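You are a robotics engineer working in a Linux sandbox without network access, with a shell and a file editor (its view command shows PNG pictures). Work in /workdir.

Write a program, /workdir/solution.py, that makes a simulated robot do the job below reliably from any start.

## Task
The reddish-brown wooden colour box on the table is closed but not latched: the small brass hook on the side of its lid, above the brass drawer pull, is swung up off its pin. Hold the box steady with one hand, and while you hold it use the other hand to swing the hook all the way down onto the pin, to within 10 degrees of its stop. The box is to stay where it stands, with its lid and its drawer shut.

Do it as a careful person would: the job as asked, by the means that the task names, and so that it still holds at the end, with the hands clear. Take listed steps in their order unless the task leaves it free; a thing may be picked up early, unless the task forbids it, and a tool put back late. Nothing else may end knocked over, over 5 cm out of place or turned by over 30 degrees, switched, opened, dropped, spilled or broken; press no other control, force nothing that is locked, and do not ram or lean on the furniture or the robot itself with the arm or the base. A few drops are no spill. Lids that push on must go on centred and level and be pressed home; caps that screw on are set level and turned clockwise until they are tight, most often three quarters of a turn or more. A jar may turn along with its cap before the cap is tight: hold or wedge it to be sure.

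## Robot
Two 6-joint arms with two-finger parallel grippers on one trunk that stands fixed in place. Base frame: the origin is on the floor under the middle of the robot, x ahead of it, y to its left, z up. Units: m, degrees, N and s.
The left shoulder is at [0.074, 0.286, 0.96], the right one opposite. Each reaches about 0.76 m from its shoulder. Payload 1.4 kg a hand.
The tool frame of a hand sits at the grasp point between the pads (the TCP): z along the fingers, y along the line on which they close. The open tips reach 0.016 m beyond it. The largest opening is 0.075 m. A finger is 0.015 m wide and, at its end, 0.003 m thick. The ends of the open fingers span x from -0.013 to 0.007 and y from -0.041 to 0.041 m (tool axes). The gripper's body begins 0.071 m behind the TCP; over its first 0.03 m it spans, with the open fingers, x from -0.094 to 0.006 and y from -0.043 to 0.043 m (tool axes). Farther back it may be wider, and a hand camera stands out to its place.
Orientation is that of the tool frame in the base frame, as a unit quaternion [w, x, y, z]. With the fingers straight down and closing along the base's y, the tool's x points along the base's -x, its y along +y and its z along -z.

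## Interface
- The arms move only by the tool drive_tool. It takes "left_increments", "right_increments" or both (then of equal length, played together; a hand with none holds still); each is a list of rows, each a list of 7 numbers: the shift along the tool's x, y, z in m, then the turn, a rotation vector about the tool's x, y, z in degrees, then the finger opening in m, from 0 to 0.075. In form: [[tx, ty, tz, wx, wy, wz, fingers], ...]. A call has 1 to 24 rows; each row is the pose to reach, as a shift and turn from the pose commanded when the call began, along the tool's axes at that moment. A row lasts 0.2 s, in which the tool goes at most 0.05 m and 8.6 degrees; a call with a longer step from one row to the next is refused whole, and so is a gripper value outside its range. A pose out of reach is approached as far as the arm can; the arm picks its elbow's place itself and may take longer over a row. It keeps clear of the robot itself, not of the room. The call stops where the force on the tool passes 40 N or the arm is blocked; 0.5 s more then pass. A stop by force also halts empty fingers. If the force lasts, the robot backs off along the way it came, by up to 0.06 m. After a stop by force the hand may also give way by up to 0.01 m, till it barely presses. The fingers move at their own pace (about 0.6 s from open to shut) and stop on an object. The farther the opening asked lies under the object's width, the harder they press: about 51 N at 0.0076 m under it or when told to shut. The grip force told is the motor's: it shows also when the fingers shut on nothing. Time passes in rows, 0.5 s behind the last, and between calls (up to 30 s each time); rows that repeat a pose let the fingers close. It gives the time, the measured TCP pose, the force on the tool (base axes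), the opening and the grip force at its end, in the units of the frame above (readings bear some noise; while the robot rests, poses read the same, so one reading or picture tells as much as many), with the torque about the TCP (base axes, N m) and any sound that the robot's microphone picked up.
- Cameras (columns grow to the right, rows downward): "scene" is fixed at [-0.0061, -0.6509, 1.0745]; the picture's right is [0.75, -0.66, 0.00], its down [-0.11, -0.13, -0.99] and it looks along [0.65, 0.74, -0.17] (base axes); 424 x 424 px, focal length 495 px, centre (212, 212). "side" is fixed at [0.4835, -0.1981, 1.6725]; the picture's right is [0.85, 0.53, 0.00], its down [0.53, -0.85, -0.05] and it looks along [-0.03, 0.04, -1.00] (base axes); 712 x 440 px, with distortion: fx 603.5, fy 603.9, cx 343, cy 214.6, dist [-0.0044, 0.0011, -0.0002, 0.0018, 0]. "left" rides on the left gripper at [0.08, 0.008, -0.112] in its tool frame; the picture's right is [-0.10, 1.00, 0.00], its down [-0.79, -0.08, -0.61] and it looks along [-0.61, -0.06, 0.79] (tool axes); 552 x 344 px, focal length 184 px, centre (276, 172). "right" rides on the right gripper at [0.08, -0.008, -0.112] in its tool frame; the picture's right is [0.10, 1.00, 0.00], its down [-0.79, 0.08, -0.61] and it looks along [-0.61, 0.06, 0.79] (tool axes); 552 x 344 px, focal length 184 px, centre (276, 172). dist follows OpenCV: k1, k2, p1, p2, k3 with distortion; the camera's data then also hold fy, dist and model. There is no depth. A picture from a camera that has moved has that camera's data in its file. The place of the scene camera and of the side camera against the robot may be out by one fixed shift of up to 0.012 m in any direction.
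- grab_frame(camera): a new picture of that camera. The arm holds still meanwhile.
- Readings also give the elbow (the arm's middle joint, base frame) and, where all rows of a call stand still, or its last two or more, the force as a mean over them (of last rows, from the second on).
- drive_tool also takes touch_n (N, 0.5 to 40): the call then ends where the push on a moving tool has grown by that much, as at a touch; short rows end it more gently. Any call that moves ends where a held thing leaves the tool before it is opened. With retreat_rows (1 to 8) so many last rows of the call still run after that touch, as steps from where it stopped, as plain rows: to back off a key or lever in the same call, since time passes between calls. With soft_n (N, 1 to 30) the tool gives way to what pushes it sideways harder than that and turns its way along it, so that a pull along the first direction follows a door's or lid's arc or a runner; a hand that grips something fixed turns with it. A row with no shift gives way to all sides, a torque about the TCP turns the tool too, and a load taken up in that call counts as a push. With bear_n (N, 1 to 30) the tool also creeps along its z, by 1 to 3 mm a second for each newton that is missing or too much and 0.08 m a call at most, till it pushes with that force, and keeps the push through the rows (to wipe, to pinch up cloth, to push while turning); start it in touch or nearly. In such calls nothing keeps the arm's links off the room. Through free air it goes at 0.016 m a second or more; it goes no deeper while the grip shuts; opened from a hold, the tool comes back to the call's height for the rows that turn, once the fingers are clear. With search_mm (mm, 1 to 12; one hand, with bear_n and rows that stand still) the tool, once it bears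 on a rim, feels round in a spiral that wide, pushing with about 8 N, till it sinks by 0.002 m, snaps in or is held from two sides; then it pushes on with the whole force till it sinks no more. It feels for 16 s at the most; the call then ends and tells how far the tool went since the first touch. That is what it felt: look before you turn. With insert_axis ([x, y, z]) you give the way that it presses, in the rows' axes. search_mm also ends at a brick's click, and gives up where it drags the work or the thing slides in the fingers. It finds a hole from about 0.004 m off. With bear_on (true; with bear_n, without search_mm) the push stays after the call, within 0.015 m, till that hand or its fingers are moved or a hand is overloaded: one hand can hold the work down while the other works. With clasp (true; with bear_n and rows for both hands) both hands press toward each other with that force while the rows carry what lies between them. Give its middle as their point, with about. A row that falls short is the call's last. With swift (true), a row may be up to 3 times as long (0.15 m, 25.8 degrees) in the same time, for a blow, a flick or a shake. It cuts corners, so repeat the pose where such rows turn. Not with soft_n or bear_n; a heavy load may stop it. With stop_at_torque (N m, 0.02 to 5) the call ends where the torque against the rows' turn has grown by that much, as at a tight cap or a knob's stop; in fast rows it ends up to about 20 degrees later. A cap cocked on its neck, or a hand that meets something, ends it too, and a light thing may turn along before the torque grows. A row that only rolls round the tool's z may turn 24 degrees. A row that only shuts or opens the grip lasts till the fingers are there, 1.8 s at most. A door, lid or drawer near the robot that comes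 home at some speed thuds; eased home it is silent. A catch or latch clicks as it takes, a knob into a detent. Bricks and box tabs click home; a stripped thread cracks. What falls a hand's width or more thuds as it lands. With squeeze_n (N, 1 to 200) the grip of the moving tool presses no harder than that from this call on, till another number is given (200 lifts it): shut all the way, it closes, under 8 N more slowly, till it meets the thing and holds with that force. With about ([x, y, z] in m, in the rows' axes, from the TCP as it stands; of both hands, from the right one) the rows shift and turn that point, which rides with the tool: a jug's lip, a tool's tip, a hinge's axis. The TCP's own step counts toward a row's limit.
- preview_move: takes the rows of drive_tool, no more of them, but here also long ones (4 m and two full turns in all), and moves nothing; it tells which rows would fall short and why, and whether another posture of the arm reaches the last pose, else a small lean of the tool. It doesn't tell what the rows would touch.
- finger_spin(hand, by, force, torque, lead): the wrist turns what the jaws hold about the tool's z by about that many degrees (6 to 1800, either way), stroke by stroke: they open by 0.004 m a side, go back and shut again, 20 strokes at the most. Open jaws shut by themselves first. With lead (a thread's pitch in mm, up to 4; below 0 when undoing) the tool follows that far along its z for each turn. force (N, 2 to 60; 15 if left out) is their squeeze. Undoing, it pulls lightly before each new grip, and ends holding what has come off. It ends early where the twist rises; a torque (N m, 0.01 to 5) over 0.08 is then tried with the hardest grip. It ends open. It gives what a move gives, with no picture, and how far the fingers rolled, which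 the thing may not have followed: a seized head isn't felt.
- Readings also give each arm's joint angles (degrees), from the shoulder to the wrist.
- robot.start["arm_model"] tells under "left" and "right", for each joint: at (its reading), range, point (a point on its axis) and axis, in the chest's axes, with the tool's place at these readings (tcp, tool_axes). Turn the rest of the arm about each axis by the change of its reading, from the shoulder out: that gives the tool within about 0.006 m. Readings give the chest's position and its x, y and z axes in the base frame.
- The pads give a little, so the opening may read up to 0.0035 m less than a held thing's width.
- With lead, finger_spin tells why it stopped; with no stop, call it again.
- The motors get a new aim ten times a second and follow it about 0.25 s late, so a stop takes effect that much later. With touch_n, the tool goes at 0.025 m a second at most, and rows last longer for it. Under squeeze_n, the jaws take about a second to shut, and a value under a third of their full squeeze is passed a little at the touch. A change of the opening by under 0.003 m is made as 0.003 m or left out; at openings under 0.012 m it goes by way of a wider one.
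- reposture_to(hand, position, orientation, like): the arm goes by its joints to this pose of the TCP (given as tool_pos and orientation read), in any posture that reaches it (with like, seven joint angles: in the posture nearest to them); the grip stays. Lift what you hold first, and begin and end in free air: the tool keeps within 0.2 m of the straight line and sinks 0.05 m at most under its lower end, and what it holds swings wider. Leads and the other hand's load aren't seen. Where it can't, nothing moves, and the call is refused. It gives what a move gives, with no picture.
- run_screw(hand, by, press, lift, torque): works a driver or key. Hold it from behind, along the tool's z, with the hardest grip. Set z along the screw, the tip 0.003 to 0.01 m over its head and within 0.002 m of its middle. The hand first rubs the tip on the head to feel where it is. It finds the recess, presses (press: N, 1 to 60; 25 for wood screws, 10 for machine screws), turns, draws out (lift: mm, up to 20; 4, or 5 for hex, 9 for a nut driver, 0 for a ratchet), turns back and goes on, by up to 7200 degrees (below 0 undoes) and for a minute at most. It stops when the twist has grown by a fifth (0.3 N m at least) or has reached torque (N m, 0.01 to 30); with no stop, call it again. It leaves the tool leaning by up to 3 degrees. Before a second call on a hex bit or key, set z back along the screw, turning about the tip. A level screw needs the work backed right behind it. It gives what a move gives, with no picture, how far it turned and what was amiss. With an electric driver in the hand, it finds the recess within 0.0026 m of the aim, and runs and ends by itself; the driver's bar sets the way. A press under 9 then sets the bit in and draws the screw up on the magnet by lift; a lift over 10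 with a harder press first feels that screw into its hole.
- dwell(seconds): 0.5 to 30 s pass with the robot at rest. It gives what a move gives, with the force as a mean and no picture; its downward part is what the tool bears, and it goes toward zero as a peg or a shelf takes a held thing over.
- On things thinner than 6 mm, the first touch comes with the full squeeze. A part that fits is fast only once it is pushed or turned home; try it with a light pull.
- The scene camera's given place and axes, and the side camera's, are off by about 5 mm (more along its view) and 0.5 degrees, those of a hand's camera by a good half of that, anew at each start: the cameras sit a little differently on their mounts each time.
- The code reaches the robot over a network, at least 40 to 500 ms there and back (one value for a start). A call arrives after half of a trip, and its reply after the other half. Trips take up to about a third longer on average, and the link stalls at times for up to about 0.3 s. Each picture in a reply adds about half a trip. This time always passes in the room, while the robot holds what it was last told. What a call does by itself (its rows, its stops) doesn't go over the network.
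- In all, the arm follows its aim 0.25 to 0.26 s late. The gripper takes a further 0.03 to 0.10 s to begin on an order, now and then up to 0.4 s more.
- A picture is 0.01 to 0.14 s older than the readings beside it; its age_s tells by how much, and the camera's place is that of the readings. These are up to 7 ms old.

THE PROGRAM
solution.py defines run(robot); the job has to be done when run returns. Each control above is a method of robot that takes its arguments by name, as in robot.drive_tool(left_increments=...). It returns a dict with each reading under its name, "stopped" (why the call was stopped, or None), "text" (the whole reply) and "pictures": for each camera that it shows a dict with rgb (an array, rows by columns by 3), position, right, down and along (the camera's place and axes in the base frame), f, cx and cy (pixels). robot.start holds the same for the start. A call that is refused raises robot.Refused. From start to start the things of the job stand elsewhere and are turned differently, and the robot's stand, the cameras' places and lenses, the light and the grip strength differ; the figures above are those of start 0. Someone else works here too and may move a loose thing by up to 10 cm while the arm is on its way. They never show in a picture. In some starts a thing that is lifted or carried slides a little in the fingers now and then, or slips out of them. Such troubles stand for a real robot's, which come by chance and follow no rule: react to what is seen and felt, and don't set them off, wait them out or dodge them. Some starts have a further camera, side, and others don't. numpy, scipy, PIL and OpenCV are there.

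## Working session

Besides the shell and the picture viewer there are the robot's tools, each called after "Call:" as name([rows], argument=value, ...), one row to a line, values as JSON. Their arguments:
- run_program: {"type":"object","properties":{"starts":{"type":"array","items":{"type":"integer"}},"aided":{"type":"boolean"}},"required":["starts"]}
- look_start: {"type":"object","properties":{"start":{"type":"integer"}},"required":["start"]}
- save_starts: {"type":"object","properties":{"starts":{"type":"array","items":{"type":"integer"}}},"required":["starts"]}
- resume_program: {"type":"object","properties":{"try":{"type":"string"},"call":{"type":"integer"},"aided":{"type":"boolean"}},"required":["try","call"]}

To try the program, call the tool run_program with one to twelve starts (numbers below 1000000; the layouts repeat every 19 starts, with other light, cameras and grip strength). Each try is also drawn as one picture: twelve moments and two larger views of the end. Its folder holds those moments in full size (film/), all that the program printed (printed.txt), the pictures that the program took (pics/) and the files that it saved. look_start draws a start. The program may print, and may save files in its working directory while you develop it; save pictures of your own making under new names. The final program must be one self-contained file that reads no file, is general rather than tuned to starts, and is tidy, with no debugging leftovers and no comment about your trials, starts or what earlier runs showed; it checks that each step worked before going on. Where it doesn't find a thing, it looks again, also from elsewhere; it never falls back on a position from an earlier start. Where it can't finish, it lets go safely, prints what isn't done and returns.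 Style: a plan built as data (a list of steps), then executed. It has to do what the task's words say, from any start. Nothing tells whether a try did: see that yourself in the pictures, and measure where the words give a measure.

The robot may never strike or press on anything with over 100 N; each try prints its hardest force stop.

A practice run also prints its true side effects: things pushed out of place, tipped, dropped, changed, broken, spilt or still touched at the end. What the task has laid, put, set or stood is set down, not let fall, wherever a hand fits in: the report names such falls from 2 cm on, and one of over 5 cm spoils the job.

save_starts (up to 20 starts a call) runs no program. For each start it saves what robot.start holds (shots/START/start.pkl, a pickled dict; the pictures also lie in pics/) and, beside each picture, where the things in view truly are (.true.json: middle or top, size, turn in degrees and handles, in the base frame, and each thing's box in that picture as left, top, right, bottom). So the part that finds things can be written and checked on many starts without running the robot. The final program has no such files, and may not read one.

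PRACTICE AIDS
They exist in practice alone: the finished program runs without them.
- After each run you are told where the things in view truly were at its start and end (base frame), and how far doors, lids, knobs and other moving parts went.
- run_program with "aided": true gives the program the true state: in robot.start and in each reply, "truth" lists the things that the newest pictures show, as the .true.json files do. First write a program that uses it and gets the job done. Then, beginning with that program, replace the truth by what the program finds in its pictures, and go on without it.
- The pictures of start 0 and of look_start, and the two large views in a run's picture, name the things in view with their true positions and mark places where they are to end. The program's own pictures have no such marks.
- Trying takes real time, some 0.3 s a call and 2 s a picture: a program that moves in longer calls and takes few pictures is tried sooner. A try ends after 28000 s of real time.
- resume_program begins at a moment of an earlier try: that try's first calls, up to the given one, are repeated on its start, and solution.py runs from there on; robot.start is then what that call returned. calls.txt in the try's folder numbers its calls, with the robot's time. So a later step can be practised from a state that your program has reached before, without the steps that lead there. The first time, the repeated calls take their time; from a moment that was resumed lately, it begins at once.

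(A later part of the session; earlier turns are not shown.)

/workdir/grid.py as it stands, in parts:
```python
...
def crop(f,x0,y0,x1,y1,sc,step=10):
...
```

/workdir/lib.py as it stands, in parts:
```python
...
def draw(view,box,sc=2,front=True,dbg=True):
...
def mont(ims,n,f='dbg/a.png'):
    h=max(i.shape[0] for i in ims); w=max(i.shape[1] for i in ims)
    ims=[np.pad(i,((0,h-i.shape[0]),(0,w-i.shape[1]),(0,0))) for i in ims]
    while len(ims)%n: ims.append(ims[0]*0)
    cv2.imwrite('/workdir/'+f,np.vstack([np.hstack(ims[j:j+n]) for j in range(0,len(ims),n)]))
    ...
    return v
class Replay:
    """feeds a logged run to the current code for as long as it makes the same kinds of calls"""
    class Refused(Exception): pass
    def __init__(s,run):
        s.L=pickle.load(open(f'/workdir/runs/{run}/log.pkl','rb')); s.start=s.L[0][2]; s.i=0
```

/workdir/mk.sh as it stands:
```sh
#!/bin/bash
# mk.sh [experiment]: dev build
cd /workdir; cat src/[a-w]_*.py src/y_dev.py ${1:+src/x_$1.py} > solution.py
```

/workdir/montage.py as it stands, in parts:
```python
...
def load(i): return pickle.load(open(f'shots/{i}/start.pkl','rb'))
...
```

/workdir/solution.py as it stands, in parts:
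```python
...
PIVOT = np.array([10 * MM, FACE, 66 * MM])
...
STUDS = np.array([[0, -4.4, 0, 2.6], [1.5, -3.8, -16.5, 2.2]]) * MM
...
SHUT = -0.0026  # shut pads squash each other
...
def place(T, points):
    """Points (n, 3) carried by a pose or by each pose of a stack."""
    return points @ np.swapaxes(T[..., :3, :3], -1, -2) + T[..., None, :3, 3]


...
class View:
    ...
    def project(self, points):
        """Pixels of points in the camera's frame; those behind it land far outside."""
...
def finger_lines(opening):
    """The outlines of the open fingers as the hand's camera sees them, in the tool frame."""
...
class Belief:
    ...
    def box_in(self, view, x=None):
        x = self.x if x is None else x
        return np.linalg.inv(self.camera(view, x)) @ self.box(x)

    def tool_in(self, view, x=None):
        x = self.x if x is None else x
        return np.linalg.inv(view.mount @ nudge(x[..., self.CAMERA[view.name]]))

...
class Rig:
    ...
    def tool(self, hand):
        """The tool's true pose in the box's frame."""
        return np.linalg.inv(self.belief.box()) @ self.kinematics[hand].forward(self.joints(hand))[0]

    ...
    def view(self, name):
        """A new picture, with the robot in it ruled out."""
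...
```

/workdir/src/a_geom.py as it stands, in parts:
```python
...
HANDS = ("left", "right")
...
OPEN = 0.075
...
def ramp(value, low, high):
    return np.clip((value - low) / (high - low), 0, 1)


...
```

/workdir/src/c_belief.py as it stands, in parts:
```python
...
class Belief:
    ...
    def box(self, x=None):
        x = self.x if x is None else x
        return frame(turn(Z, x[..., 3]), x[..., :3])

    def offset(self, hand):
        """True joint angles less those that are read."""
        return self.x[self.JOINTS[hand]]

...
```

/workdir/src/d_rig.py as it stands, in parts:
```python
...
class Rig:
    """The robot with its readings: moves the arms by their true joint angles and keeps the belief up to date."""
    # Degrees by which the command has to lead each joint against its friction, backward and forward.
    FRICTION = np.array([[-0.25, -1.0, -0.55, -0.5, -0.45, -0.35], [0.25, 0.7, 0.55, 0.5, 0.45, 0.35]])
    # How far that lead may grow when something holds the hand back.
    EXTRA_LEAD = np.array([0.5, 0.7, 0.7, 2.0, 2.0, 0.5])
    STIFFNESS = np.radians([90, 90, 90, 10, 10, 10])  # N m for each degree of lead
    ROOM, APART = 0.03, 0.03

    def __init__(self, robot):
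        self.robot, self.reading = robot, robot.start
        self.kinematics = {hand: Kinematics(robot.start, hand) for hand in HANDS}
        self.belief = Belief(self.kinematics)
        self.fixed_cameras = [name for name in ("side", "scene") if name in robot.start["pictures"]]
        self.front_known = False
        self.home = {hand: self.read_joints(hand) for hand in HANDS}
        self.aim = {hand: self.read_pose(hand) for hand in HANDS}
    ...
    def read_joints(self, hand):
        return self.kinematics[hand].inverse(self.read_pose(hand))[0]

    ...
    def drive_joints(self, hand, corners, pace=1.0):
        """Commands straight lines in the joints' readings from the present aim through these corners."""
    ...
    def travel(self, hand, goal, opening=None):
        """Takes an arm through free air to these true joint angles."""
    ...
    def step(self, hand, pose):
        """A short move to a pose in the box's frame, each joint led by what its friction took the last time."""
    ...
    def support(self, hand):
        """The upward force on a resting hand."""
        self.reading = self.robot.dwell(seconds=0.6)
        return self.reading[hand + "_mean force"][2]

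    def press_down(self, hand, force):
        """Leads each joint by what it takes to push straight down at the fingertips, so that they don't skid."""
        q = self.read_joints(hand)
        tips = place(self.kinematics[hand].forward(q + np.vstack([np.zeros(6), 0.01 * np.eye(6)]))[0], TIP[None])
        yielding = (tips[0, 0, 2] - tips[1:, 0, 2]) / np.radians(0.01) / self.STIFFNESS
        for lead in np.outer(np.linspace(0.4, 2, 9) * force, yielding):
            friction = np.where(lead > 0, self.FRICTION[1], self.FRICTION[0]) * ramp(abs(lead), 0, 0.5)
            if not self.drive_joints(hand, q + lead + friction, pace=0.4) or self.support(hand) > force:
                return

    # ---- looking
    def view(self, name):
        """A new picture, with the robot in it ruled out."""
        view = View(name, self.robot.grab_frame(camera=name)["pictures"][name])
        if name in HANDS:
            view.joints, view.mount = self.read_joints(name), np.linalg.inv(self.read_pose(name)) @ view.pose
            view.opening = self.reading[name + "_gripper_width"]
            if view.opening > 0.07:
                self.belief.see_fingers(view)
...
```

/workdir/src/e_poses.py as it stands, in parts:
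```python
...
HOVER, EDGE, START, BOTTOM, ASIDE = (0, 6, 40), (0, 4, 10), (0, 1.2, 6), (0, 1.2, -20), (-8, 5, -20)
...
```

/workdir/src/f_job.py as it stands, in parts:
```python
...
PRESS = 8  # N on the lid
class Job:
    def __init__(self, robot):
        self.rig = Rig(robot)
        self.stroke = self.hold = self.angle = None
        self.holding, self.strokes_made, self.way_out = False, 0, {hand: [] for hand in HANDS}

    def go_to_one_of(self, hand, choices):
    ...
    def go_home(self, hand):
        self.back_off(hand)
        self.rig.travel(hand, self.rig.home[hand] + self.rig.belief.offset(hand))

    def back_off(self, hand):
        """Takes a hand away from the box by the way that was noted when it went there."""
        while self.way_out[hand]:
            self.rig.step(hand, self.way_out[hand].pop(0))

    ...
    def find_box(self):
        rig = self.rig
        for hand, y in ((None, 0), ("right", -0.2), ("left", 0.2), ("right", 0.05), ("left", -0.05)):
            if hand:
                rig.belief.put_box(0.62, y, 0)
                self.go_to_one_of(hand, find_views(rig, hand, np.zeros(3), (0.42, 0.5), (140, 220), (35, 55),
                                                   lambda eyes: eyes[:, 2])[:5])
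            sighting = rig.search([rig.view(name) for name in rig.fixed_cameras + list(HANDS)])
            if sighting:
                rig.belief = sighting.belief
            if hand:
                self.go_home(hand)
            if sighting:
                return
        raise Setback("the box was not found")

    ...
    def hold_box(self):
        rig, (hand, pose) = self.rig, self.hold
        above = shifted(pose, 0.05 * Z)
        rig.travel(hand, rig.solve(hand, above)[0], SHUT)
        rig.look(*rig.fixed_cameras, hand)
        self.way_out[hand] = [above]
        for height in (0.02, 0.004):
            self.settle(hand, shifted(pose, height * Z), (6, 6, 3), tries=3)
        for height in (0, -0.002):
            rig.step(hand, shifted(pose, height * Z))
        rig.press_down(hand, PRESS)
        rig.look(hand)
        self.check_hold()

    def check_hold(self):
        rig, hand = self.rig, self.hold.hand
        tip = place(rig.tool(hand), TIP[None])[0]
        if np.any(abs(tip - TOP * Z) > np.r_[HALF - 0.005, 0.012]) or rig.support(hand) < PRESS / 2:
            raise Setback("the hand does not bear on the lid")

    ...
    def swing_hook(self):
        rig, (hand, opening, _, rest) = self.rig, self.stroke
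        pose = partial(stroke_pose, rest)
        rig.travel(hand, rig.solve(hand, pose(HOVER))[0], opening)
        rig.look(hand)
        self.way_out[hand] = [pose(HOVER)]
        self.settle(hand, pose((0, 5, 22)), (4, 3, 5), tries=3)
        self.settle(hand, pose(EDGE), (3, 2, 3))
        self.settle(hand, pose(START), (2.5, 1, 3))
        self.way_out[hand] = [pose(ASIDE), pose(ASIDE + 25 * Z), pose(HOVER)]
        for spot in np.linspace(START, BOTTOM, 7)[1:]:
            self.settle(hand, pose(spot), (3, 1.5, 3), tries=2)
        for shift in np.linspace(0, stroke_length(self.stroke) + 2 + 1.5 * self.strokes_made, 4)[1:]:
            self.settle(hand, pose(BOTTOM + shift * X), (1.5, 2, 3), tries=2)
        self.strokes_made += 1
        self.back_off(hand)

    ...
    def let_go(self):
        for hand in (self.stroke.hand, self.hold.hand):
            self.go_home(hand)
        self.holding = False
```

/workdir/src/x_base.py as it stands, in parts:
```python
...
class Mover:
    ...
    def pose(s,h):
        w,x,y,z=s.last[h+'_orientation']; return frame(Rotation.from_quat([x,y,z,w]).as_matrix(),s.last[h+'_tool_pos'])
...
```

```bash
cd /workdir; python3 - <<'E'
s=open('src/d_rig.py').read()
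old=s[s.index('        for lead in np.outer(np.linspace(0.4, 2, 9)'):s.index('    # ---- looking')]
new='''        for lead in np.outer(np.linspace(0.25, 1, 5), yielding) * self.MOST_LEAD / np.linalg.norm(yielding, 1):
            friction = np.where(lead > 0, self.FRICTION[1], self.FRICTION[0]) * ramp(abs(lead), 0, 0.5)
            if not self.drive_joints(hand, q + lead + friction, pace=0.4) or self.support(hand) > force:
                return

'''
s=s.replace(old,new)
s=s.replace('''    ROOM, APART = 0.03, 0.03
''','''    MOST_LEAD = 11.5  # degrees, of all joints together; with much more the arm counts as blocked
    ROOM, APART = 0.03, 0.03
''')
open('src/d_rig.py','w').write(s)

s=open('src/f_job.py').read()
s=s.replace('''        self.holding, self.strokes_made, self.way_out = False, 0, {hand: [] for hand in HANDS}
''','''        self.strokes_made, self.way_out = 0, {hand: [] for hand in HANDS}
''')
s=s.replace('''        self.back_off(hand)
        self.rig.travel(hand, self.rig.home[hand] + self.rig.belief.offset(hand))
''','''        rig = self.rig
        self.back_off(hand)
        if abs(rig.read_joints(hand) - rig.home[hand]).max() > 4 or rig.opening[hand] != OPEN:
            rig.travel(hand, rig.home[hand] + rig.belief.offset(hand), OPEN)

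    def note_way_out(self, hand, *poses):
        self.way_out[hand] = [self.rig.belief.box() @ pose for pose in poses]
''')
s=s.replace("self.rig.step(hand, self.way_out[hand].pop(0))","self.rig.step(hand, np.linalg.inv(self.rig.belief.box()) @ self.way_out[hand].pop(0))")
s=s.replace("self.way_out[hand] = [above]","self.note_way_out(hand, above)")
s=s.replace("self.way_out[hand] = [pose(HOVER)]","self.note_way_out(hand, pose(HOVER))")
s=s.replace("self.way_out[hand] = [pose(ASIDE), pose(ASIDE + 25 * Z), pose(HOVER)]","self.note_way_out(hand, pose(ASIDE), pose(ASIDE + 25 * Z), pose(HOVER))")
s=s.replace("        self.holding = False\n","")
s=s.replace("rig.support(hand) < PRESS / 2","rig.support(hand) < 3")
open('src/f_job.py','w').write(s)
E
./mk.sh seq
```

```text
(no output)
```

Call:
run_program(starts=[7,5,11,14], aided=true)

```text
start 7: the program ran to its end; ended at 158 s after 87 calls; force stops 0; side effects: none; picture: runs/010_start7/film.png
truly, at the start (base frame, m): mahogany colour box middle [0.646, -0.045, 0.789], turned 56.0 degrees; brass hook middle [0.705, -0.092, 0.825], turned to 80.0 degrees (shut 0.0, open 80.0); colour box lid middle [0.644, -0.044, 0.832], turned to -0.0 degrees (shut 0.0, open 100.0); colour box drawer middle [0.659, -0.054, 0.771], slid to 0.0 (shut 0.0, open 0.11)
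truly, at the end (base frame, m): mahogany colour box middle [0.646, -0.045, 0.789], turned 56.0 degrees; brass hook middle [0.712, -0.081, 0.812], turned to -0.0 degrees (shut 0.0, open 80.0); colour box lid middle [0.644, -0.044, 0.832], turned to -0.0 degrees (shut 0.0, open 100.0); colour box drawer middle [0.659, -0.054, 0.771], slid to 0.0 (shut 0.0, open 0.11)
truly, parts that move: brass hook turns from 0 (shut) to 80 (open) degrees: 80 at the start, 0 to 80 on the way, -0 at the end; colour box lid turns from 0 (shut) to 100 (open) degrees: -0 at the start, -0 to -0 on the way, -0 at the end; colour box drawer slides from 0 (shut) to 110 (open) mm: 0 at the start, 0 to 0 on the way, 0 at the end; brass drawer pull turns from 0 (shut) to 85 (open) degrees: 0.1 at the start, 0.1 to 1.2 on the way, 1.2 at the end; left ribbon tab turns from 0 (shut) to 50 (open) degrees: -0 at the start, -0 to -0 on the way, -0 at the end

start 5: the program ran to its end; ended at 147 s after 105 calls; force stops 0; side effects: none; picture: runs/010_start5/film.png
truly, at the start (base frame, m): mahogany colour box middle [0.716, -0.059, 0.789], turned -95.0 degrees; brass hook middle [0.641, -0.047, 0.825], turned to 80.0 degrees (shut 0.0, open 80.0); brass drawer pull middle [0.637, -0.051, 0.779], turned to 0.1 degrees (shut 0.0, open 85.0)
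truly, at the end (base frame, m): mahogany colour box middle [0.723, -0.061, 0.789], turned -97.0 degrees; brass hook middle [0.648, -0.06, 0.812], turned to 0.4 degrees (shut 0.0, open 80.0); brass drawer pull middle [0.645, -0.051, 0.779], turned to 1.1 degrees (shut 0.0, open 85.0)
truly, parts that move: brass hook turns from 0 (shut) to 80 (open) degrees: 80 at the start, -0 to 80 on the way, 0.4 at the end; brass drawer pull turns from 0 (shut) to 85 (open) degrees: 0.1 at the start, 0.1 to 1.1 on the way, 1.1 at the end; colour box lid turns from 0 (shut) to 100 (open) degrees: -0 at the start, -0 to -0 on the way, -0 at the end; colour box drawer slides from 0 (shut) to 110 (open) mm: 0 at the start, 0 to 0 on the way, 0 at the end; left ribbon tab turns from 0 (shut) to 50 (open) degrees: -0 at the start, -0 to -0 on the way, -0 at the end; right ribbon tab turns from 0 (shut) to 50 (open) degrees: -1 at the start, -1 to -1 on the way, -1 at the end; supply drawer slides from 0 (shut) to 320 (open) mm: 0 at the start, 0 to 0 on the way, 0 at the end

start 11: the program ran to its end; ended at 137 s after 89 calls; force stops 0; side effects: none; picture: runs/010_start11/film.png
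truly, at the start (base frame, m): mahogany colour box middle [0.54, -0.087, 0.789], turned 80.0 degrees; brass hook middle [0.613, -0.104, 0.825], turned to 80.0 degrees (shut 0.0, open 80.0); colour box lid middle [0.538, -0.086, 0.832], turned to -0.0 degrees (shut 0.0, open 100.0); colour box drawer middle [0.556, -0.089, 0.771], slid to 0.0 (shut 0.0, open 0.11); brass drawer pull middle [0.618, -0.101, 0.779], turned to 0.1 degrees (shut 0.0, open 85.0)
truly, at the end (base frame, m): mahogany colour box middle [0.54, -0.086, 0.789], turned 80.0 degrees; brass hook middle [0.616, -0.092, 0.812], turned to -0.0 degrees (shut 0.0, open 80.0); colour box lid middle [0.538, -0.086, 0.832], turned to -0.0 degrees (shut 0.0, open 100.0); colour box drawer middle [0.556, -0.089, 0.771], slid to 0.0 (shut 0.0, open 0.11); brass drawer pull middle [0.618, -0.101, 0.779], turned to 1.0 degrees (shut 0.0, open 85.0)
truly, parts that move: brass hook turns from 0 (shut) to 80 (open) degrees: 80 at the start, -0 to 80 on the way, -0 at the end; colour box lid turns from 0 (shut) to 100 (open) degrees: -0 at the start, -0 to -0 on the way, -0 at the end; colour box drawer slides from 0 (shut) to 110 (open) mm: 0 at the start, 0 to 0 on the way, 0 at the end; brass drawer pull turns from 0 (shut) to 85 (open) degrees: 0.1 at the start, 0.1 to 1 on the way, 1 at the end; pen drawer slides from 0 (shut) to 320 (open) mm: 0 at the start, 0 to 0 on the way, 0 at the end; right ribbon tab turns from 0 (shut) to 50 (open) degrees: -1 at the start, -1 to -1 on the way, -1 at the end

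start 14: the program ran to its end; ended at 132 s after 89 calls; force stops 0; side effects: none; picture: runs/010_start14/film.png
truly, at the start (base frame, m): mahogany colour box middle [0.57, 0.065, 0.789], turned 169.0 degrees; brass hook middle [0.589, 0.138, 0.825], turned to 80.0 degrees (shut 0.0, open 80.0); colour box lid middle [0.57, 0.063, 0.832], turned to -0.0 degrees (shut 0.0, open 100.0); brass drawer pull middle [0.585, 0.143, 0.779], turned to 0.1 degrees (shut 0.0, open 85.0); colour box drawer middle [0.573, 0.081, 0.771], slid to 0.0 (shut 0.0, open 0.11)
truly, at the end (base frame, m): mahogany colour box middle [0.57, 0.065, 0.789], turned 169.0 degrees; brass hook middle [0.576, 0.14, 0.812], turned to -0.0 degrees (shut 0.0, open 80.0); colour box lid middle [0.57, 0.063, 0.832], turned to -0.0 degrees (shut 0.0, open 100.0); brass drawer pull middle [0.585, 0.143, 0.779], turned to 1.0 degrees (shut 0.0, open 85.0); colour box drawer middle [0.573, 0.081, 0.771], slid to 0.0 (shut 0.0, open 0.11)
truly, parts that move: brass hook turns from 0 (shut) to 80 (open) degrees: 80 at the start, -0 to 80 on the way, -0 at the end; colour box lid turns from 0 (shut) to 100 (open) degrees: -0 at the start, -0 to -0 on the way, -0 at the end; brass drawer pull turns from 0 (shut) to 85 (open) degrees: 0.1 at the start, 0.1 to 1 on the way, 1 at the end; colour box drawer slides from 0 (shut) to 110 (open) mm: 0 at the start, 0 to 0 on the way, 0 at the end; pen drawer slides from 0 (shut) to 320 (open) mm: 0 at the start, 0 to 0 on the way, 0 at the end; left ribbon tab turns from 0 (shut) to 50 (open) degrees: -0 at the start, -0 to -0 on the way, -0 at the end
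```

```bash
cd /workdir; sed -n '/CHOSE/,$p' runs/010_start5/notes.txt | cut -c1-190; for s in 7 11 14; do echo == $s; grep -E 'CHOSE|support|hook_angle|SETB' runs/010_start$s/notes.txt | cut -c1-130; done
```

```text
[16] CHOSE box [731.3 -64.6 762.7 264.8] left (-1, 1) [121.  41.  34.] hold [75.  -7.8 79.5] slant 47 off [ 1.1 -0.7  0.6 -3.3  1.6 -1.9] [-0.6  0.4 -0.7 -1.5  1.   0.1]
[16] travel right [  9.  55.  63.  16.  84. 111.]
[21]   look side 36/50 scene 39/48 right 48/51 err [-4.7  2.2 -1.2] hook 80.0 0.4s
[22] step right to [75.  -7.8 99.5] err [-1.1 -1.2 -0.8] dq [-0.5  1.3  4.8 -6.4 -1.1 -1.2] lag [-0.3  0.8  0.3 -0.3 -0.2 -0.4] F [-0.3, 0.7, 1.3]
[23]   look right 51/89 err [-1.3 -0.6 -0.8] hook 80.0 0.6s
[24] step right to [75.  -7.8 83.5] err [ 1.2  1.9 -0.3] dq [-0.2  1.6  0.9 -2.9  0.3 -0.1] lag [-0.2  0.5  0.6 -0.1  0.2 -0.3] F [-0.2, -0.2, 1.9]
[25]   look right 52/88 err [ 0.9  1.9 -0.5] hook 80.0 0.8s
[26] step right to [75.  -7.8 79.5] err [0.2 1.  1.6] dq [ 0.1  0.1  0.3 -0.3 -0.1 -0. ] lag [-0.2  0.6  0.7 -0.4 -0.5 -0.3] F [-1.4, -0.1, 2.2]
[27] step right to [75.  -7.8 77.5] err [-0.1  1.2  3.5] dq [-0.1  0.   0.3 -0.8 -0.4 -0.3] lag [-0.1  0.8  0.6  0.1 -0.2  0. ] F [1.1, 1.2, 1.4]
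[29] support right 2.56 tip [74.8 -6.6 80.4] lag [-0.   1.2  0.6  2.1  0.6 -0.4] [-1.31, 0.25, 2.56]
[31] support right 3.31 tip [75.2 -6.4 79.7] lag [-0.   1.6  0.8  3.5  0.8 -0.6] [-2.15, 0.13, 3.31]
[33] support right 4.65 tip [74.7 -6.7 79.2] lag [-0.1  2.   1.1  4.6  1.1 -0.7] [1.1, 0.34, 4.65]
[35] support right 5.15 tip [75.6 -7.  78.7] lag [-0.   2.4  1.5  5.1  1.2 -0.7] [-3.07, -0.33, 5.15]
[37] support right 6.34 tip [75.9 -7.1 78.3] lag [-0.   2.8  1.8  6.1  1.4 -0.8] [0.77, 0.43, 6.34]
[38]   look right 54/88 err [0.1 1.2 3.6] hook 79.9 0.8s
[39] support right 6.34 tip [75.1 -6.5 81. ] lag [-0.   2.8  1.8  6.1  1.4 -0.8] [0.48, 0.22, 6.34]
[39] travel left [ 26.  49.  83. -15.  67.   6.]
[41]   look left 70/83 err [1.8 1.7 3.4] hook 79.8 0.3s
[41]   hook_angle 81 0.17
[41] travel left [25. 59. 61.  9. 80. 96.]
[44]   look left 46/69 err [-3.  -1.9 -0.1] hook 79.8 1.1s
[45] step left to [ -4.3 -82.1  87.8] err [ 1.9 -0.1  1.8] dq [ 0.2  2.7 -1.  -2.1 -0.6 -0. ] lag [ 0.2  0.8 -0.6 -0.2 -0.4  0.2] F [-10.5, 4.8, 2.3]
[46]   look left 49/66 err [ 1.7 -0.5  2. ] hook 79.8 0.6s
[47] step left to [ -4.3 -81.1  75.8] err [0.  1.2 0.7] dq [-0.3  2.  -1.  -0.7 -0.4  0. ] lag [-0.1  0.5 -0.  -0.6  0.   0.2] F [-5.4, 1.5, 1.4]
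[48]   look left 47/63 err [ 2.6 -0.4  0.4] hook 79.7 0.6s
[49] step left to [ -4.3 -78.3  71.8] err [ 2.4 -2.6 -0.7] dq [ 0.   0.8 -0.8  0.4  0.2 -0.4] lag [-0.5  0.8 -0.5 -1.   0.4 -0.4] F [-11.5, 4.2, 2.6]
[50]   look left 52/66 err [ 3.1 -3.3 -0.5] hook 79.7 0.2s
[51] step left to [ -4.3 -78.3  71.8] err [ 2.9 -3.4 -0.8] dq [-0.1  0.1 -0.1  0.1 -0.2 -0.2] lag [-0.6  0.9 -0.8 -0.7  0.7 -0.2] F [-5.2, 0.9, 2.0]
[52]   look left 51/66 err [ 2.8 -3.6 -0.8] hook 79.7 0.2s
[53] step left to [ -4.3 -78.3  71.8] err [ 2.3 -3.1 -1.6] dq [-0.1  0.3 -0.3  0.1 -0.2 -0.3] lag [-0.6  0.9 -0.8 -0.8  0.8  0.1] F [-8.4, 2.3, 0.7]
[54]   look left 51/66 err [ 2.3 -3.4 -1.6] hook 79.7 0.2s
[55] step left to [ -4.3 -78.3  71.8] err [ 1.7 -3.2 -3. ] dq [-0.1  0.2 -0.2  0.1 -0.3  0.3] lag [-0.6  0.7 -0.9 -0.9  1.1  0.4] F [-7.4, 2.7, 1.1]
[56]   look left 52/66 err [ 2.  -3.6 -3.1] hook 79.7 0.2s
[57] step left to [ -4.3 -78.3  71.8] err [ 1.9 -3.5 -3.2] dq [-0.   0.1 -0.2  0.1 -0.1 -0.2] lag [-0.6  0.7 -0.9 -1.1  1.4  0.6] F [-9.3, 1.9, 1.1]
[58]   look left 50/66 err [ 1.8 -3.6 -3.2] hook 79.7 0.2s
[59] step left to [ -4.3 -78.3  67.5] err [ 2.  -3.7 -0.9] dq [ 0.   0.3 -0.3  0.2 -0.   0.2] lag [-0.7  0.8 -0.6 -1.9  1.7  0.5] F [-11.0, 2.9, 2.5]
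[60]   look left 52/67 err [ 2.2 -3.9 -0.8] hook 72.7 0.2s
[61] step left to [ -4.3 -78.3  67.5] err [ 0.5 -3.8 -3.5] dq [-0.  -0.1  0.8 -0.9  0.4 -0.1] lag [-0.7  1.  -0.2 -1.4  1.6  0.6] F [-1.8, -0.7, 1.7]
[62]   look left 47/66 err [ 0.8 -3.6 -3.3] hook 67.2 0.8s
[63] step left to [ -4.3 -78.3  63.1] err [ 0.8 -2.9 -0.8] dq [-0.   0.4 -0.5  0.3 -0.   0.1] lag [-0.7  1.  -0.7 -2.4  1.7  0.5] F [0.3, -0.9, 1.1]
[64]   look left 45/69 err [ 0.7 -3.3 -1.5] hook 60.0 0.8s
[65] step left to [ -4.3 -78.3  63.1] err [ 0.1 -3.8 -4.4] dq [-0.  -0.1  1.3 -1.7  0.1 -0. ] lag [-0.7  1.1 -1.  -1.1  1.8  0.6] F [-1.0, -0.1, 2.1]
[66]   look left 45/68 err [ 0.2 -3.4 -4. ] hook 52.2 0.6s
[67] step left to [ -4.3 -78.3  58.8] err [ 0.3 -2.7 -0.7] dq [-0.   0.3 -0.5  0.2 -0.1  0.1] lag [-0.6  1.3 -1.2 -1.8  2.   0.5] F [-10.3, 3.9, 3.1]
[68]   look left 45/69 err [ 0.1 -2.9 -0.8] hook 49.3 0.5s
[69] step left to [ -4.3 -78.3  58.8] err [ 0.4 -2.8 -0.8] dq [ 0.   0.1 -0.4  0.4 -0.   0. ] lag [-0.7  1.3 -1.  -2.4  2.3  0.5] F [-11.0, 4.3, 2.8]
[70]   look left 44/70 err [ 0.4 -2.8 -0.9] hook 49.3 0.5s
[71] step left to [ -4.3 -78.3  54.5] err [ 2.7 -2.9  3.3] dq [ 0.   0.4 -0.3 -0.5 -0.7 -0.1] lag [-0.7  1.5  0.1 -2.9  3.2  0.6] F [-7.7, 3.0, 3.5]
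[72]   look left 43/67 err [ 3.  -2.9  3.6] hook 44.8 0.5s
[73] step left to [ -4.3 -78.3  54.5] err [ 3.4 -2.9  3.7] dq [-0.  -0.   0.4 -0.7 -0.2  0.1] lag [-0.7  1.7 -0.2 -2.7  3.7  0.5] F [-7.0, 3.1, 5.7]
[74]   look left 44/67 err [ 3.6 -3.1  3.7] hook 42.0 0.7s
[75] step left to [ -4.3 -78.3  50.1] err [ 5.2 -1.7  7.7] dq [ 0.   0.4 -0.1 -1.  -0.3  0. ] lag [-0.7  1.8 -0.  -2.4  4.2  0.5] F [-11.1, 3.5, 5.4]
[76]   look left 42/64 err [ 5.4 -2.3  7.6] hook 34.8 0.7s
[77] step left to [ -4.3 -78.3  50.1] err [ 5.1 -2.5  7.6] dq [-0.   0.1 -0.7  1.1  0.  -0.1] lag [-0.7  1.8 -0.4 -0.4  4.1  0.5] F [-8.6, 3.0, 4.4]
[78]   look left 45/65 err [ 5.  -2.7  7.8] hook 34.6 0.7s
[79] step left to [ -4.3 -78.3  45.8] err [ 5.9 -1.5 12. ] dq [ 0.1  0.2  0.1 -0.9  0.1  0.1] lag [-0.8  2.3  0.1 -2.8  4.   0.5] F [-9.2, 3.0, 5.8]
[80]   look left 43/64 err [ 6.3 -2.3 11.9] hook 26.7 0.5s
[81] step left to [ -4.3 -78.3  45.8] err [ 6.7 -1.7 11.8] dq [-0.   0.1  0.2 -0.9 -0.1 -0.6] lag [-0.9  2.3 -0.1 -1.9  4.  -0.1] F [-8.0, 0.9, 5.1]
[82]   look left 40/63 err [ 6.5 -2.1 11.7] hook 23.1 0.8s
[83] step left to [ -2.4 -78.3  45.8] err [ 4.8 -2.  11.7] dq [-0.   0.2 -0.7  0.9 -0.1  0.2] lag [-0.9  2.4 -0.9  0.   4.2  0.5] F [-12.7, 4.4, 5.6]
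[84]   look left 40/63 err [ 4.9 -2.2 11.9] hook 21.3 0.6s
[85] step left to [ -2.4 -78.3  45.8] err [ 5.6 -1.2 11.9] dq [ 0.1  0.3 -0.5  0.2  0.2  0.1] lag [-1.   2.3 -0.7 -0.   4.   0.4] F [-11.0, 3.5, 5.6]
[86]   look left 41/63 err [ 5.9 -1.8 11.7] hook 17.4 0.4s
[87] step left to [ -0.5 -78.3  45.8] err [ 4.2 -1.1 11.5] dq [-0.   0.3 -0.7  0.5 -0.1 -0. ] lag [-0.9  2.2 -0.5 -0.4  4.1  0.5] F [-12.2, 3.8, 6.1]
[88]   look left 39/62 err [ 4.4 -1.7 11.5] hook 13.8 0.4s
[89] step left to [ -0.5 -78.3  45.8] err [ 5.6  0.7 11.8] dq [-0.1  0.6 -0.7 -0.7 -0.3 -0. ] lag [-0.9  1.8  0.2 -1.8  4.4  0.5] F [-11.3, 3.6, 6.5]
[90]   look left 41/62 err [ 5.8 -0.4 11.1] hook 2.5 0.7s
[91] step left to [  1.4 -78.3  45.8] err [ 5.2 -1.9  0.7] dq [ 0.5  0.9 -0.6  0.8  1.4  0.2] lag [-0.1  1.2 -0.2 -0.3  3.1  0.3] F [-7.1, 2.7, 3.1]
[92]   look left 44/66 err [ 2.9 -1.1  0.6] hook -0.0 0.4s
[93] step left to [  1.4 -78.3  45.8] err [ 0.1 -0.   1.6] dq [-0.2 -0.2  0.1  0.   0.2 -0.6] lag [-0.7 -0.9  0.  -0.4  2.8 -0.2] F [4.4, -2.3, -1.2]
[94]   look left 44/66 err [ 1.8 -1.5  0.8] hook -0.0 0.6s
[95] step left to [-12.7 -85.8  45.9] err [-1.7  5.1  2.9] dq [-1.5 -2.7  6.1 -4.5 -0.7 -0.4] lag [-0.3 -1.4  0.6 -0.9  0.1 -0.2] F [6.1, -3.7, -1.9]
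[96] step left to [-12.7 -85.8  70.9] err [-6.   4.  -1.8] dq [ 0.3 -3.4  0.8  3.5  2.4 -0.2] lag [ 0.2 -1.1 -0.3  0.6  0.6  0. ] F [3.5, -0.4, -2.6]
[97] step left to [ -4.7 -86.7 105.9] err [-2.1  1.   3.1] dq [ 0.8 -3.4 -2.1  5.1 -1.1  1.1] lag [ 0.3 -0.4 -1.7  1.5 -0.4  0.2] F [2.9, -1.6, -2.3]
[97] travel left [ 30.  54.  87. -37.  95.  53.]
[99]   look left 70/82 err [-5.6 -0.1 -8.8] hook 0.5 0.2s
[99]   hook_angle 1 0.24
[100] support right 6.03 tip [ 74.4 -10.7  81. ] lag [-0.   2.7  1.9  6.3  1.2 -0.8] [0.13, 0.23, 6.03]
[100] travel left [42.  9. 85. 83. 92. 38.]
[103] step right to [ 72.4 -13.1 128.7] err [-1.  -1.3  1.3] dq [ 0.2 -4.5 -3.5  8.7 -0.4  0.8] lag [ 0.1 -0.6 -1.1  0.7 -0.3  0.2] F [1.9, -0.4, -1.8]
[103] travel right [27.  9. 95. 74. 93. 29.]
== 7
[16] CHOSE box [645.9 -49.2 762.4  55.4] right (-1,) [-57.   3.  68.] hold [64.1 47.3 78.5] slant 38 off [ 0.5 -0.6  0.7 -0.8  0.6
[28] support left 2.71 tip [63.9 47.  78.2] lag [ 0.1  1.2  0.8  1.7  0.9 -0.3] [0.65, 0.13, 2.71]
[30] support left 3.68 tip [64.6 47.1 77.6] lag [ 0.1  1.6  1.2  2.6  1.3 -0.5] [-1.11, 0.42, 3.68]
[32] support left 4.23 tip [63.9 47.2 77.2] lag [ 0.   2.1  1.2  3.7  1.5 -0.7] [-3.08, 1.32, 4.23]
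[34] support left 4.92 tip [63.9 47.4 76.8] lag [ 0.   2.7  1.1  4.9  1.8 -0.9] [-4.03, 1.47, 4.92]
[36] support left 7.03 tip [64.6 47.8 76.3] lag [ 0.1  3.1  1.5  5.5  2.2 -1.2] [1.32, -0.37, 7.03]
[38] support left 6.78 tip [63.  46.6 78.9] lag [ 0.1  3.1  1.5  5.5  2.2 -1.2] [1.54, -0.25, 6.78]
[41]   hook_angle 77 0.22
[82]   hook_angle 0 0.18
[83] support left 6.51 tip [62.3 46.4 78.9] lag [ 0.1  3.1  1.5  5.5  2.2 -1.2] [0.36, -0.13, 6.51]
== 11
[16] CHOSE box [539.7 -89.3 760.7  79.5] right (-1,) [-57.   3.  68.] hold [62.7 43.1 78.1] slant 14 off [ 0.3  0.   0.7 -1.2  0.2
[28] support left 3.21 tip [63.9 43.  78.3] lag [ 0.   1.5  0.5  1.5  0.8 -0.2] [-0.78, 0.1, 3.21]
[30] support left 5.29 tip [64.  43.4 77.9] lag [ 0.   2.1  0.9  2.1  1.3 -0.3] [0.76, -0.76, 5.29]
[32] support left 6.02 tip [64.2 43.7 77.4] lag [-0.   2.5  1.5  2.4  1.6 -0.5] [-2.44, 0.9, 6.02]
[34] support left 7.51 tip [64.  44.1 77. ] lag [-0.   3.1  1.7  3.3  2.1 -0.6] [-0.9, 0.19, 7.51]
[36] support left 8.96 tip [64.5 44.4 76.5] lag [-0.   3.6  2.   3.9  2.6 -0.5] [-1.64, 0.9, 8.96]
[38] support left 9.09 tip [63.5 42.8 78.8] lag [-0.   3.6  2.   3.9  2.6 -0.5] [-1.82, 0.63, 9.09]
[41]   hook_angle 78 0.14
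[84]   hook_angle 5 0.12
[85] support left 9.37 tip [62.9 42.5 79.1] lag [-0.1  3.5  2.3  3.6  2.5 -0.6] [-0.21, 0.04, 9.37]
== 14
[16] CHOSE box [569.3  61.8 761.4 169.6] left (-1, 1) [ 94.  25. -29.] hold [40.3 33.2 78. ] slant 18 off [-0.1  0.6 -0.5  1.5 -0.
[28] support right 1.74 tip [39.5 34.9 76.7] lag [ 0.   1.2  1.2  1.3  0.7 -0.2] [-5.66, -3.04, 1.74]
[30] support right 3.96 tip [39.6 35.2 76.2] lag [ 0.   2.1  0.8  2.6  1.1 -0.4] [-3.46, -1.84, 3.96]
[32] support right 6.32 tip [39.7 35.4 75.8] lag [-0.   2.4  1.6  3.   1.3 -0.6] [1.64, 1.62, 6.32]
[34] support right 7.0 tip [41.  35.  75.3] lag [-0.1  3.1  1.6  4.   1.7 -0.5] [-1.36, -0.99, 7.0]
[36] support right 7.76 tip [41.3 35.5 74.7] lag [-0.1  3.6  2.1  4.6  1.9 -0.7] [-2.44, -1.62, 7.76]
[38] support right 8.07 tip [40.8 33.  77.3] lag [-0.1  3.6  2.1  4.6  1.9 -0.7] [-2.49, -1.38, 8.07]
[41]   hook_angle 78 0.19
[84]   hook_angle -4 0.27
[85] support right 8.55 tip [40.7 33.  77.4] lag [-0.2  3.3  2.6  4.1  1.7 -0.8] [-1.3, -0.44, 8.55]
```

```bash
cd /workdir; cat > t19.py <<'E'
from lib import *
L=pickle.load(open(f'runs/{sys.argv[1]}/log.pkl','rb'))
ims=[cv2.resize(list(L[int(i)][2]['pictures'].values())[0]['rgb'][:,:,::-1],None,fx=1.3,fy=1.3,interpolation=cv2.INTER_CUBIC) for i in sys.argv[2:]]
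mont(ims,2)
E
python3 t19.py 010_start5 41 48 56 80
```

```text
(no output)
```

View /workdir/dbg/a.png

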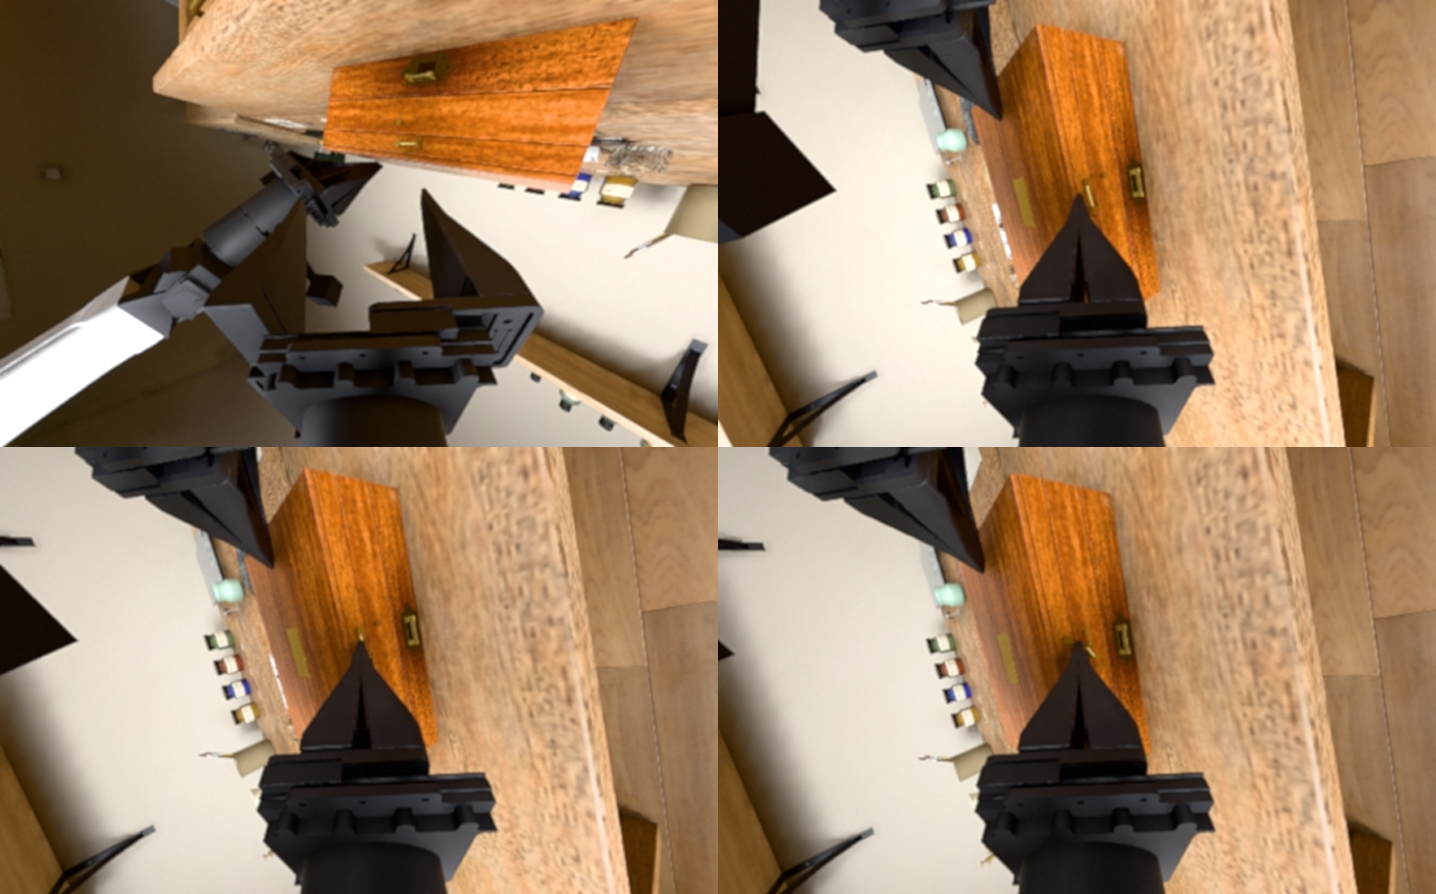

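View /workdir/runs/010_start5/film.png

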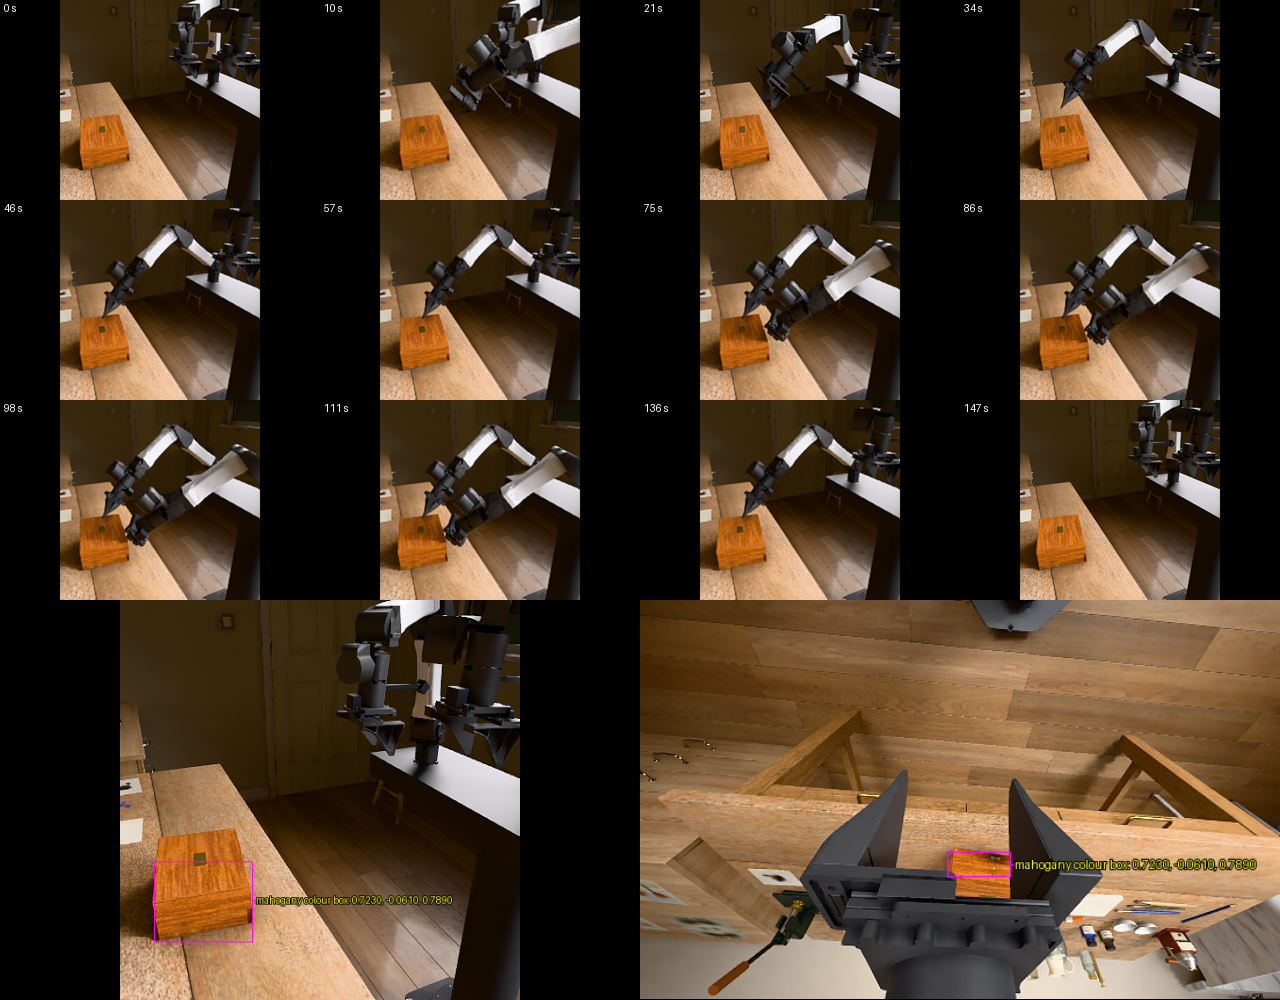

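```bash
cd /workdir; python3 - <<'E'
s=open('lib.py').read()
s=s[:s.index('class Replay')]
s+='''class Done(Exception): pass
class Replay:
    """feeds a logged run to the code that made it"""
    class Refused(Exception): pass
    def __init__(s,run,stop=1e9):
        s.L=pickle.load(open(f'/workdir/runs/{run}/log.pkl','rb')); s.start=s.L[0][2]; s.i=0; s.stop=stop
    def __getattr__(s,n):
        def f(**kw):
            s.i+=1
            if s.i>s.stop or s.i>=len(s.L): raise Done
            assert s.L[s.i][0]==n,(s.i,n,s.L[s.i][0]); return s.L[s.i][2]
        return f
def replay(run,stop=1e9):
    """gives {call: (belief, view)} for each look, by the run's own solution.py"""
    g={}; exec(open(f'/workdir/runs/{run}/solution.py').read(),g); R=Replay(run,stop); out={}
    look=g['Rig'].look; view=g['Rig'].view
    def v(s,n): s._v=view(s,n); return s._v
    def l(s,*c):
        r=look(s,*c); out[R.i]=(copy.deepcopy(s.belief),s._v,s.tool(c[-1]) if c[-1] in HANDS else None); return r
    g['Rig'].look=l; g['Rig'].view=v; g['Rec'].save=lambda s:None
    try: g['run'](R)
    except Done: pass
    return out,g
def overlay(bel,v,sc=3,crop=None):
    im=draw(v,bel.box_in(v),sc); S=lambda p:tuple(int(round(x*16)) for x in ((p+.5)*sc-.5))
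    op=v.opening if v.opening>0.01 else SHUT
    for p,q,o,k in finger_lines(op):
        for x in v.project(place(bel.tool_in(v),np.linspace(p,q,4))): cv2.circle(im,S(x),14,(255,255,0),-1,cv2.LINE_AA,4)
    for x in v.project(place(bel.box_in(v),PIVOT+STUDS[:,:3])): cv2.circle(im,S(x),20,(255,0,0),-1,cv2.LINE_AA,4)
    return im if crop is None else im[crop[1]*sc:crop[3]*sc,crop[0]*sc:crop[2]*sc]
'''
open('lib.py','w').write(s)
E
cat > t21.py <<'E'
from lib import *
out,g=replay('010_start5',60)
for i,(b,v,T) in out.items(): print(i,v.name,b.x[16:22]*[1e3,1e3,1e3,57.3,57.3,57.3],np.sqrt(np.diag(b.P)[16:22])*[1e3,1e3,1e3,57.3,57.3,57.3],b.x[:4]*[1e3,1e3,1e3,1])
mont([overlay(*out[i][:2],3,c) for i,c in ((56,(170,0,400,260)),(41,(150,0,500,260)))],2)
E
python3 t21.py
```

```text
9 left [-1.9 -0.8 -3.7 -0.  -0.2 -0.2] [0.7 0.6 0.3 0.2 0.2 0.2] [736.7 -57.1 763.4  85. ]
15 right [-2.  -1.  -3.8 -0.1 -0.2 -0.2] [0.7 0.6 0.3 0.2 0.2 0.2] [731.3 -64.6 762.7  84.8]
21 right [-2.  -1.  -3.8 -0.1 -0.2 -0.2] [0.7 0.6 0.3 0.2 0.2 0.2] [729.6 -65.3 763.5 264.6]
23 right [-2.  -1.  -3.8 -0.1 -0.2 -0.2] [0.7 0.6 0.3 0.2 0.2 0.2] [729.2 -65.3 764.2 264.5]
25 right [-2.  -1.  -3.8 -0.1 -0.2 -0.2] [0.7 0.6 0.3 0.2 0.2 0.2] [729.  -65.4 764.4 264.6]
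38 right [-2.  -1.  -3.8 -0.1 -0.2 -0.2] [0.7 0.6 0.3 0.2 0.2 0.2] [729.  -65.4 764.4 264.6]
41 left [-2.1 -1.  -3.8 -0.1 -0.2 -0.2] [0.7 0.5 0.3 0.2 0.2 0.1] [728.6 -65.  764.7 264.6]
44 left [-1.7 -0.9 -3.8 -0.1 -0.3 -0.2] [0.6 0.5 0.3 0.2 0.2 0.1] [730.  -66.5 764.9 264.4]
46 left [-1.7 -0.9 -3.8 -0.1 -0.3 -0.2] [0.6 0.5 0.3 0.2 0.2 0.1] [730.5 -66.8 764.6 264.4]
48 left [-1.7 -0.9 -3.8 -0.1 -0.3 -0.2] [0.6 0.5 0.3 0.2 0.2 0.1] [730.9 -66.8 764.5 264.3]
50 left [-1.7 -0.9 -3.8 -0.1 -0.3 -0.2] [0.6 0.5 0.3 0.2 0.2 0.1] [731.4 -67.  764.4 264.3]
52 left [-1.7 -0.9 -3.8 -0.1 -0.3 -0.2] [0.6 0.5 0.3 0.2 0.2 0.1] [731.6 -67.1 764.3 264.3]
54 left [-1.7 -0.9 -3.8 -0.1 -0.3 -0.2] [0.6 0.5 0.3 0.2 0.2 0.1] [731.8 -67.3 764.3 264.2]
56 left [-1.7 -0.9 -3.8 -0.1 -0.3 -0.2] [0.6 0.5 0.3 0.2 0.2 0.1] [732.  -67.3 764.3 264.2]
58 left [-1.7 -0.9 -3.8 -0.1 -0.3 -0.2] [0.6 0.5 0.3 0.2 0.2 0.1] [732.1 -67.4 764.3 264.3]
60 left [-1.7 -0.9 -3.8 -0.1 -0.3 -0.2] [0.6 0.5 0.3 0.2 0.2 0.1] [732.2 -67.4 764.3 264.2]
```

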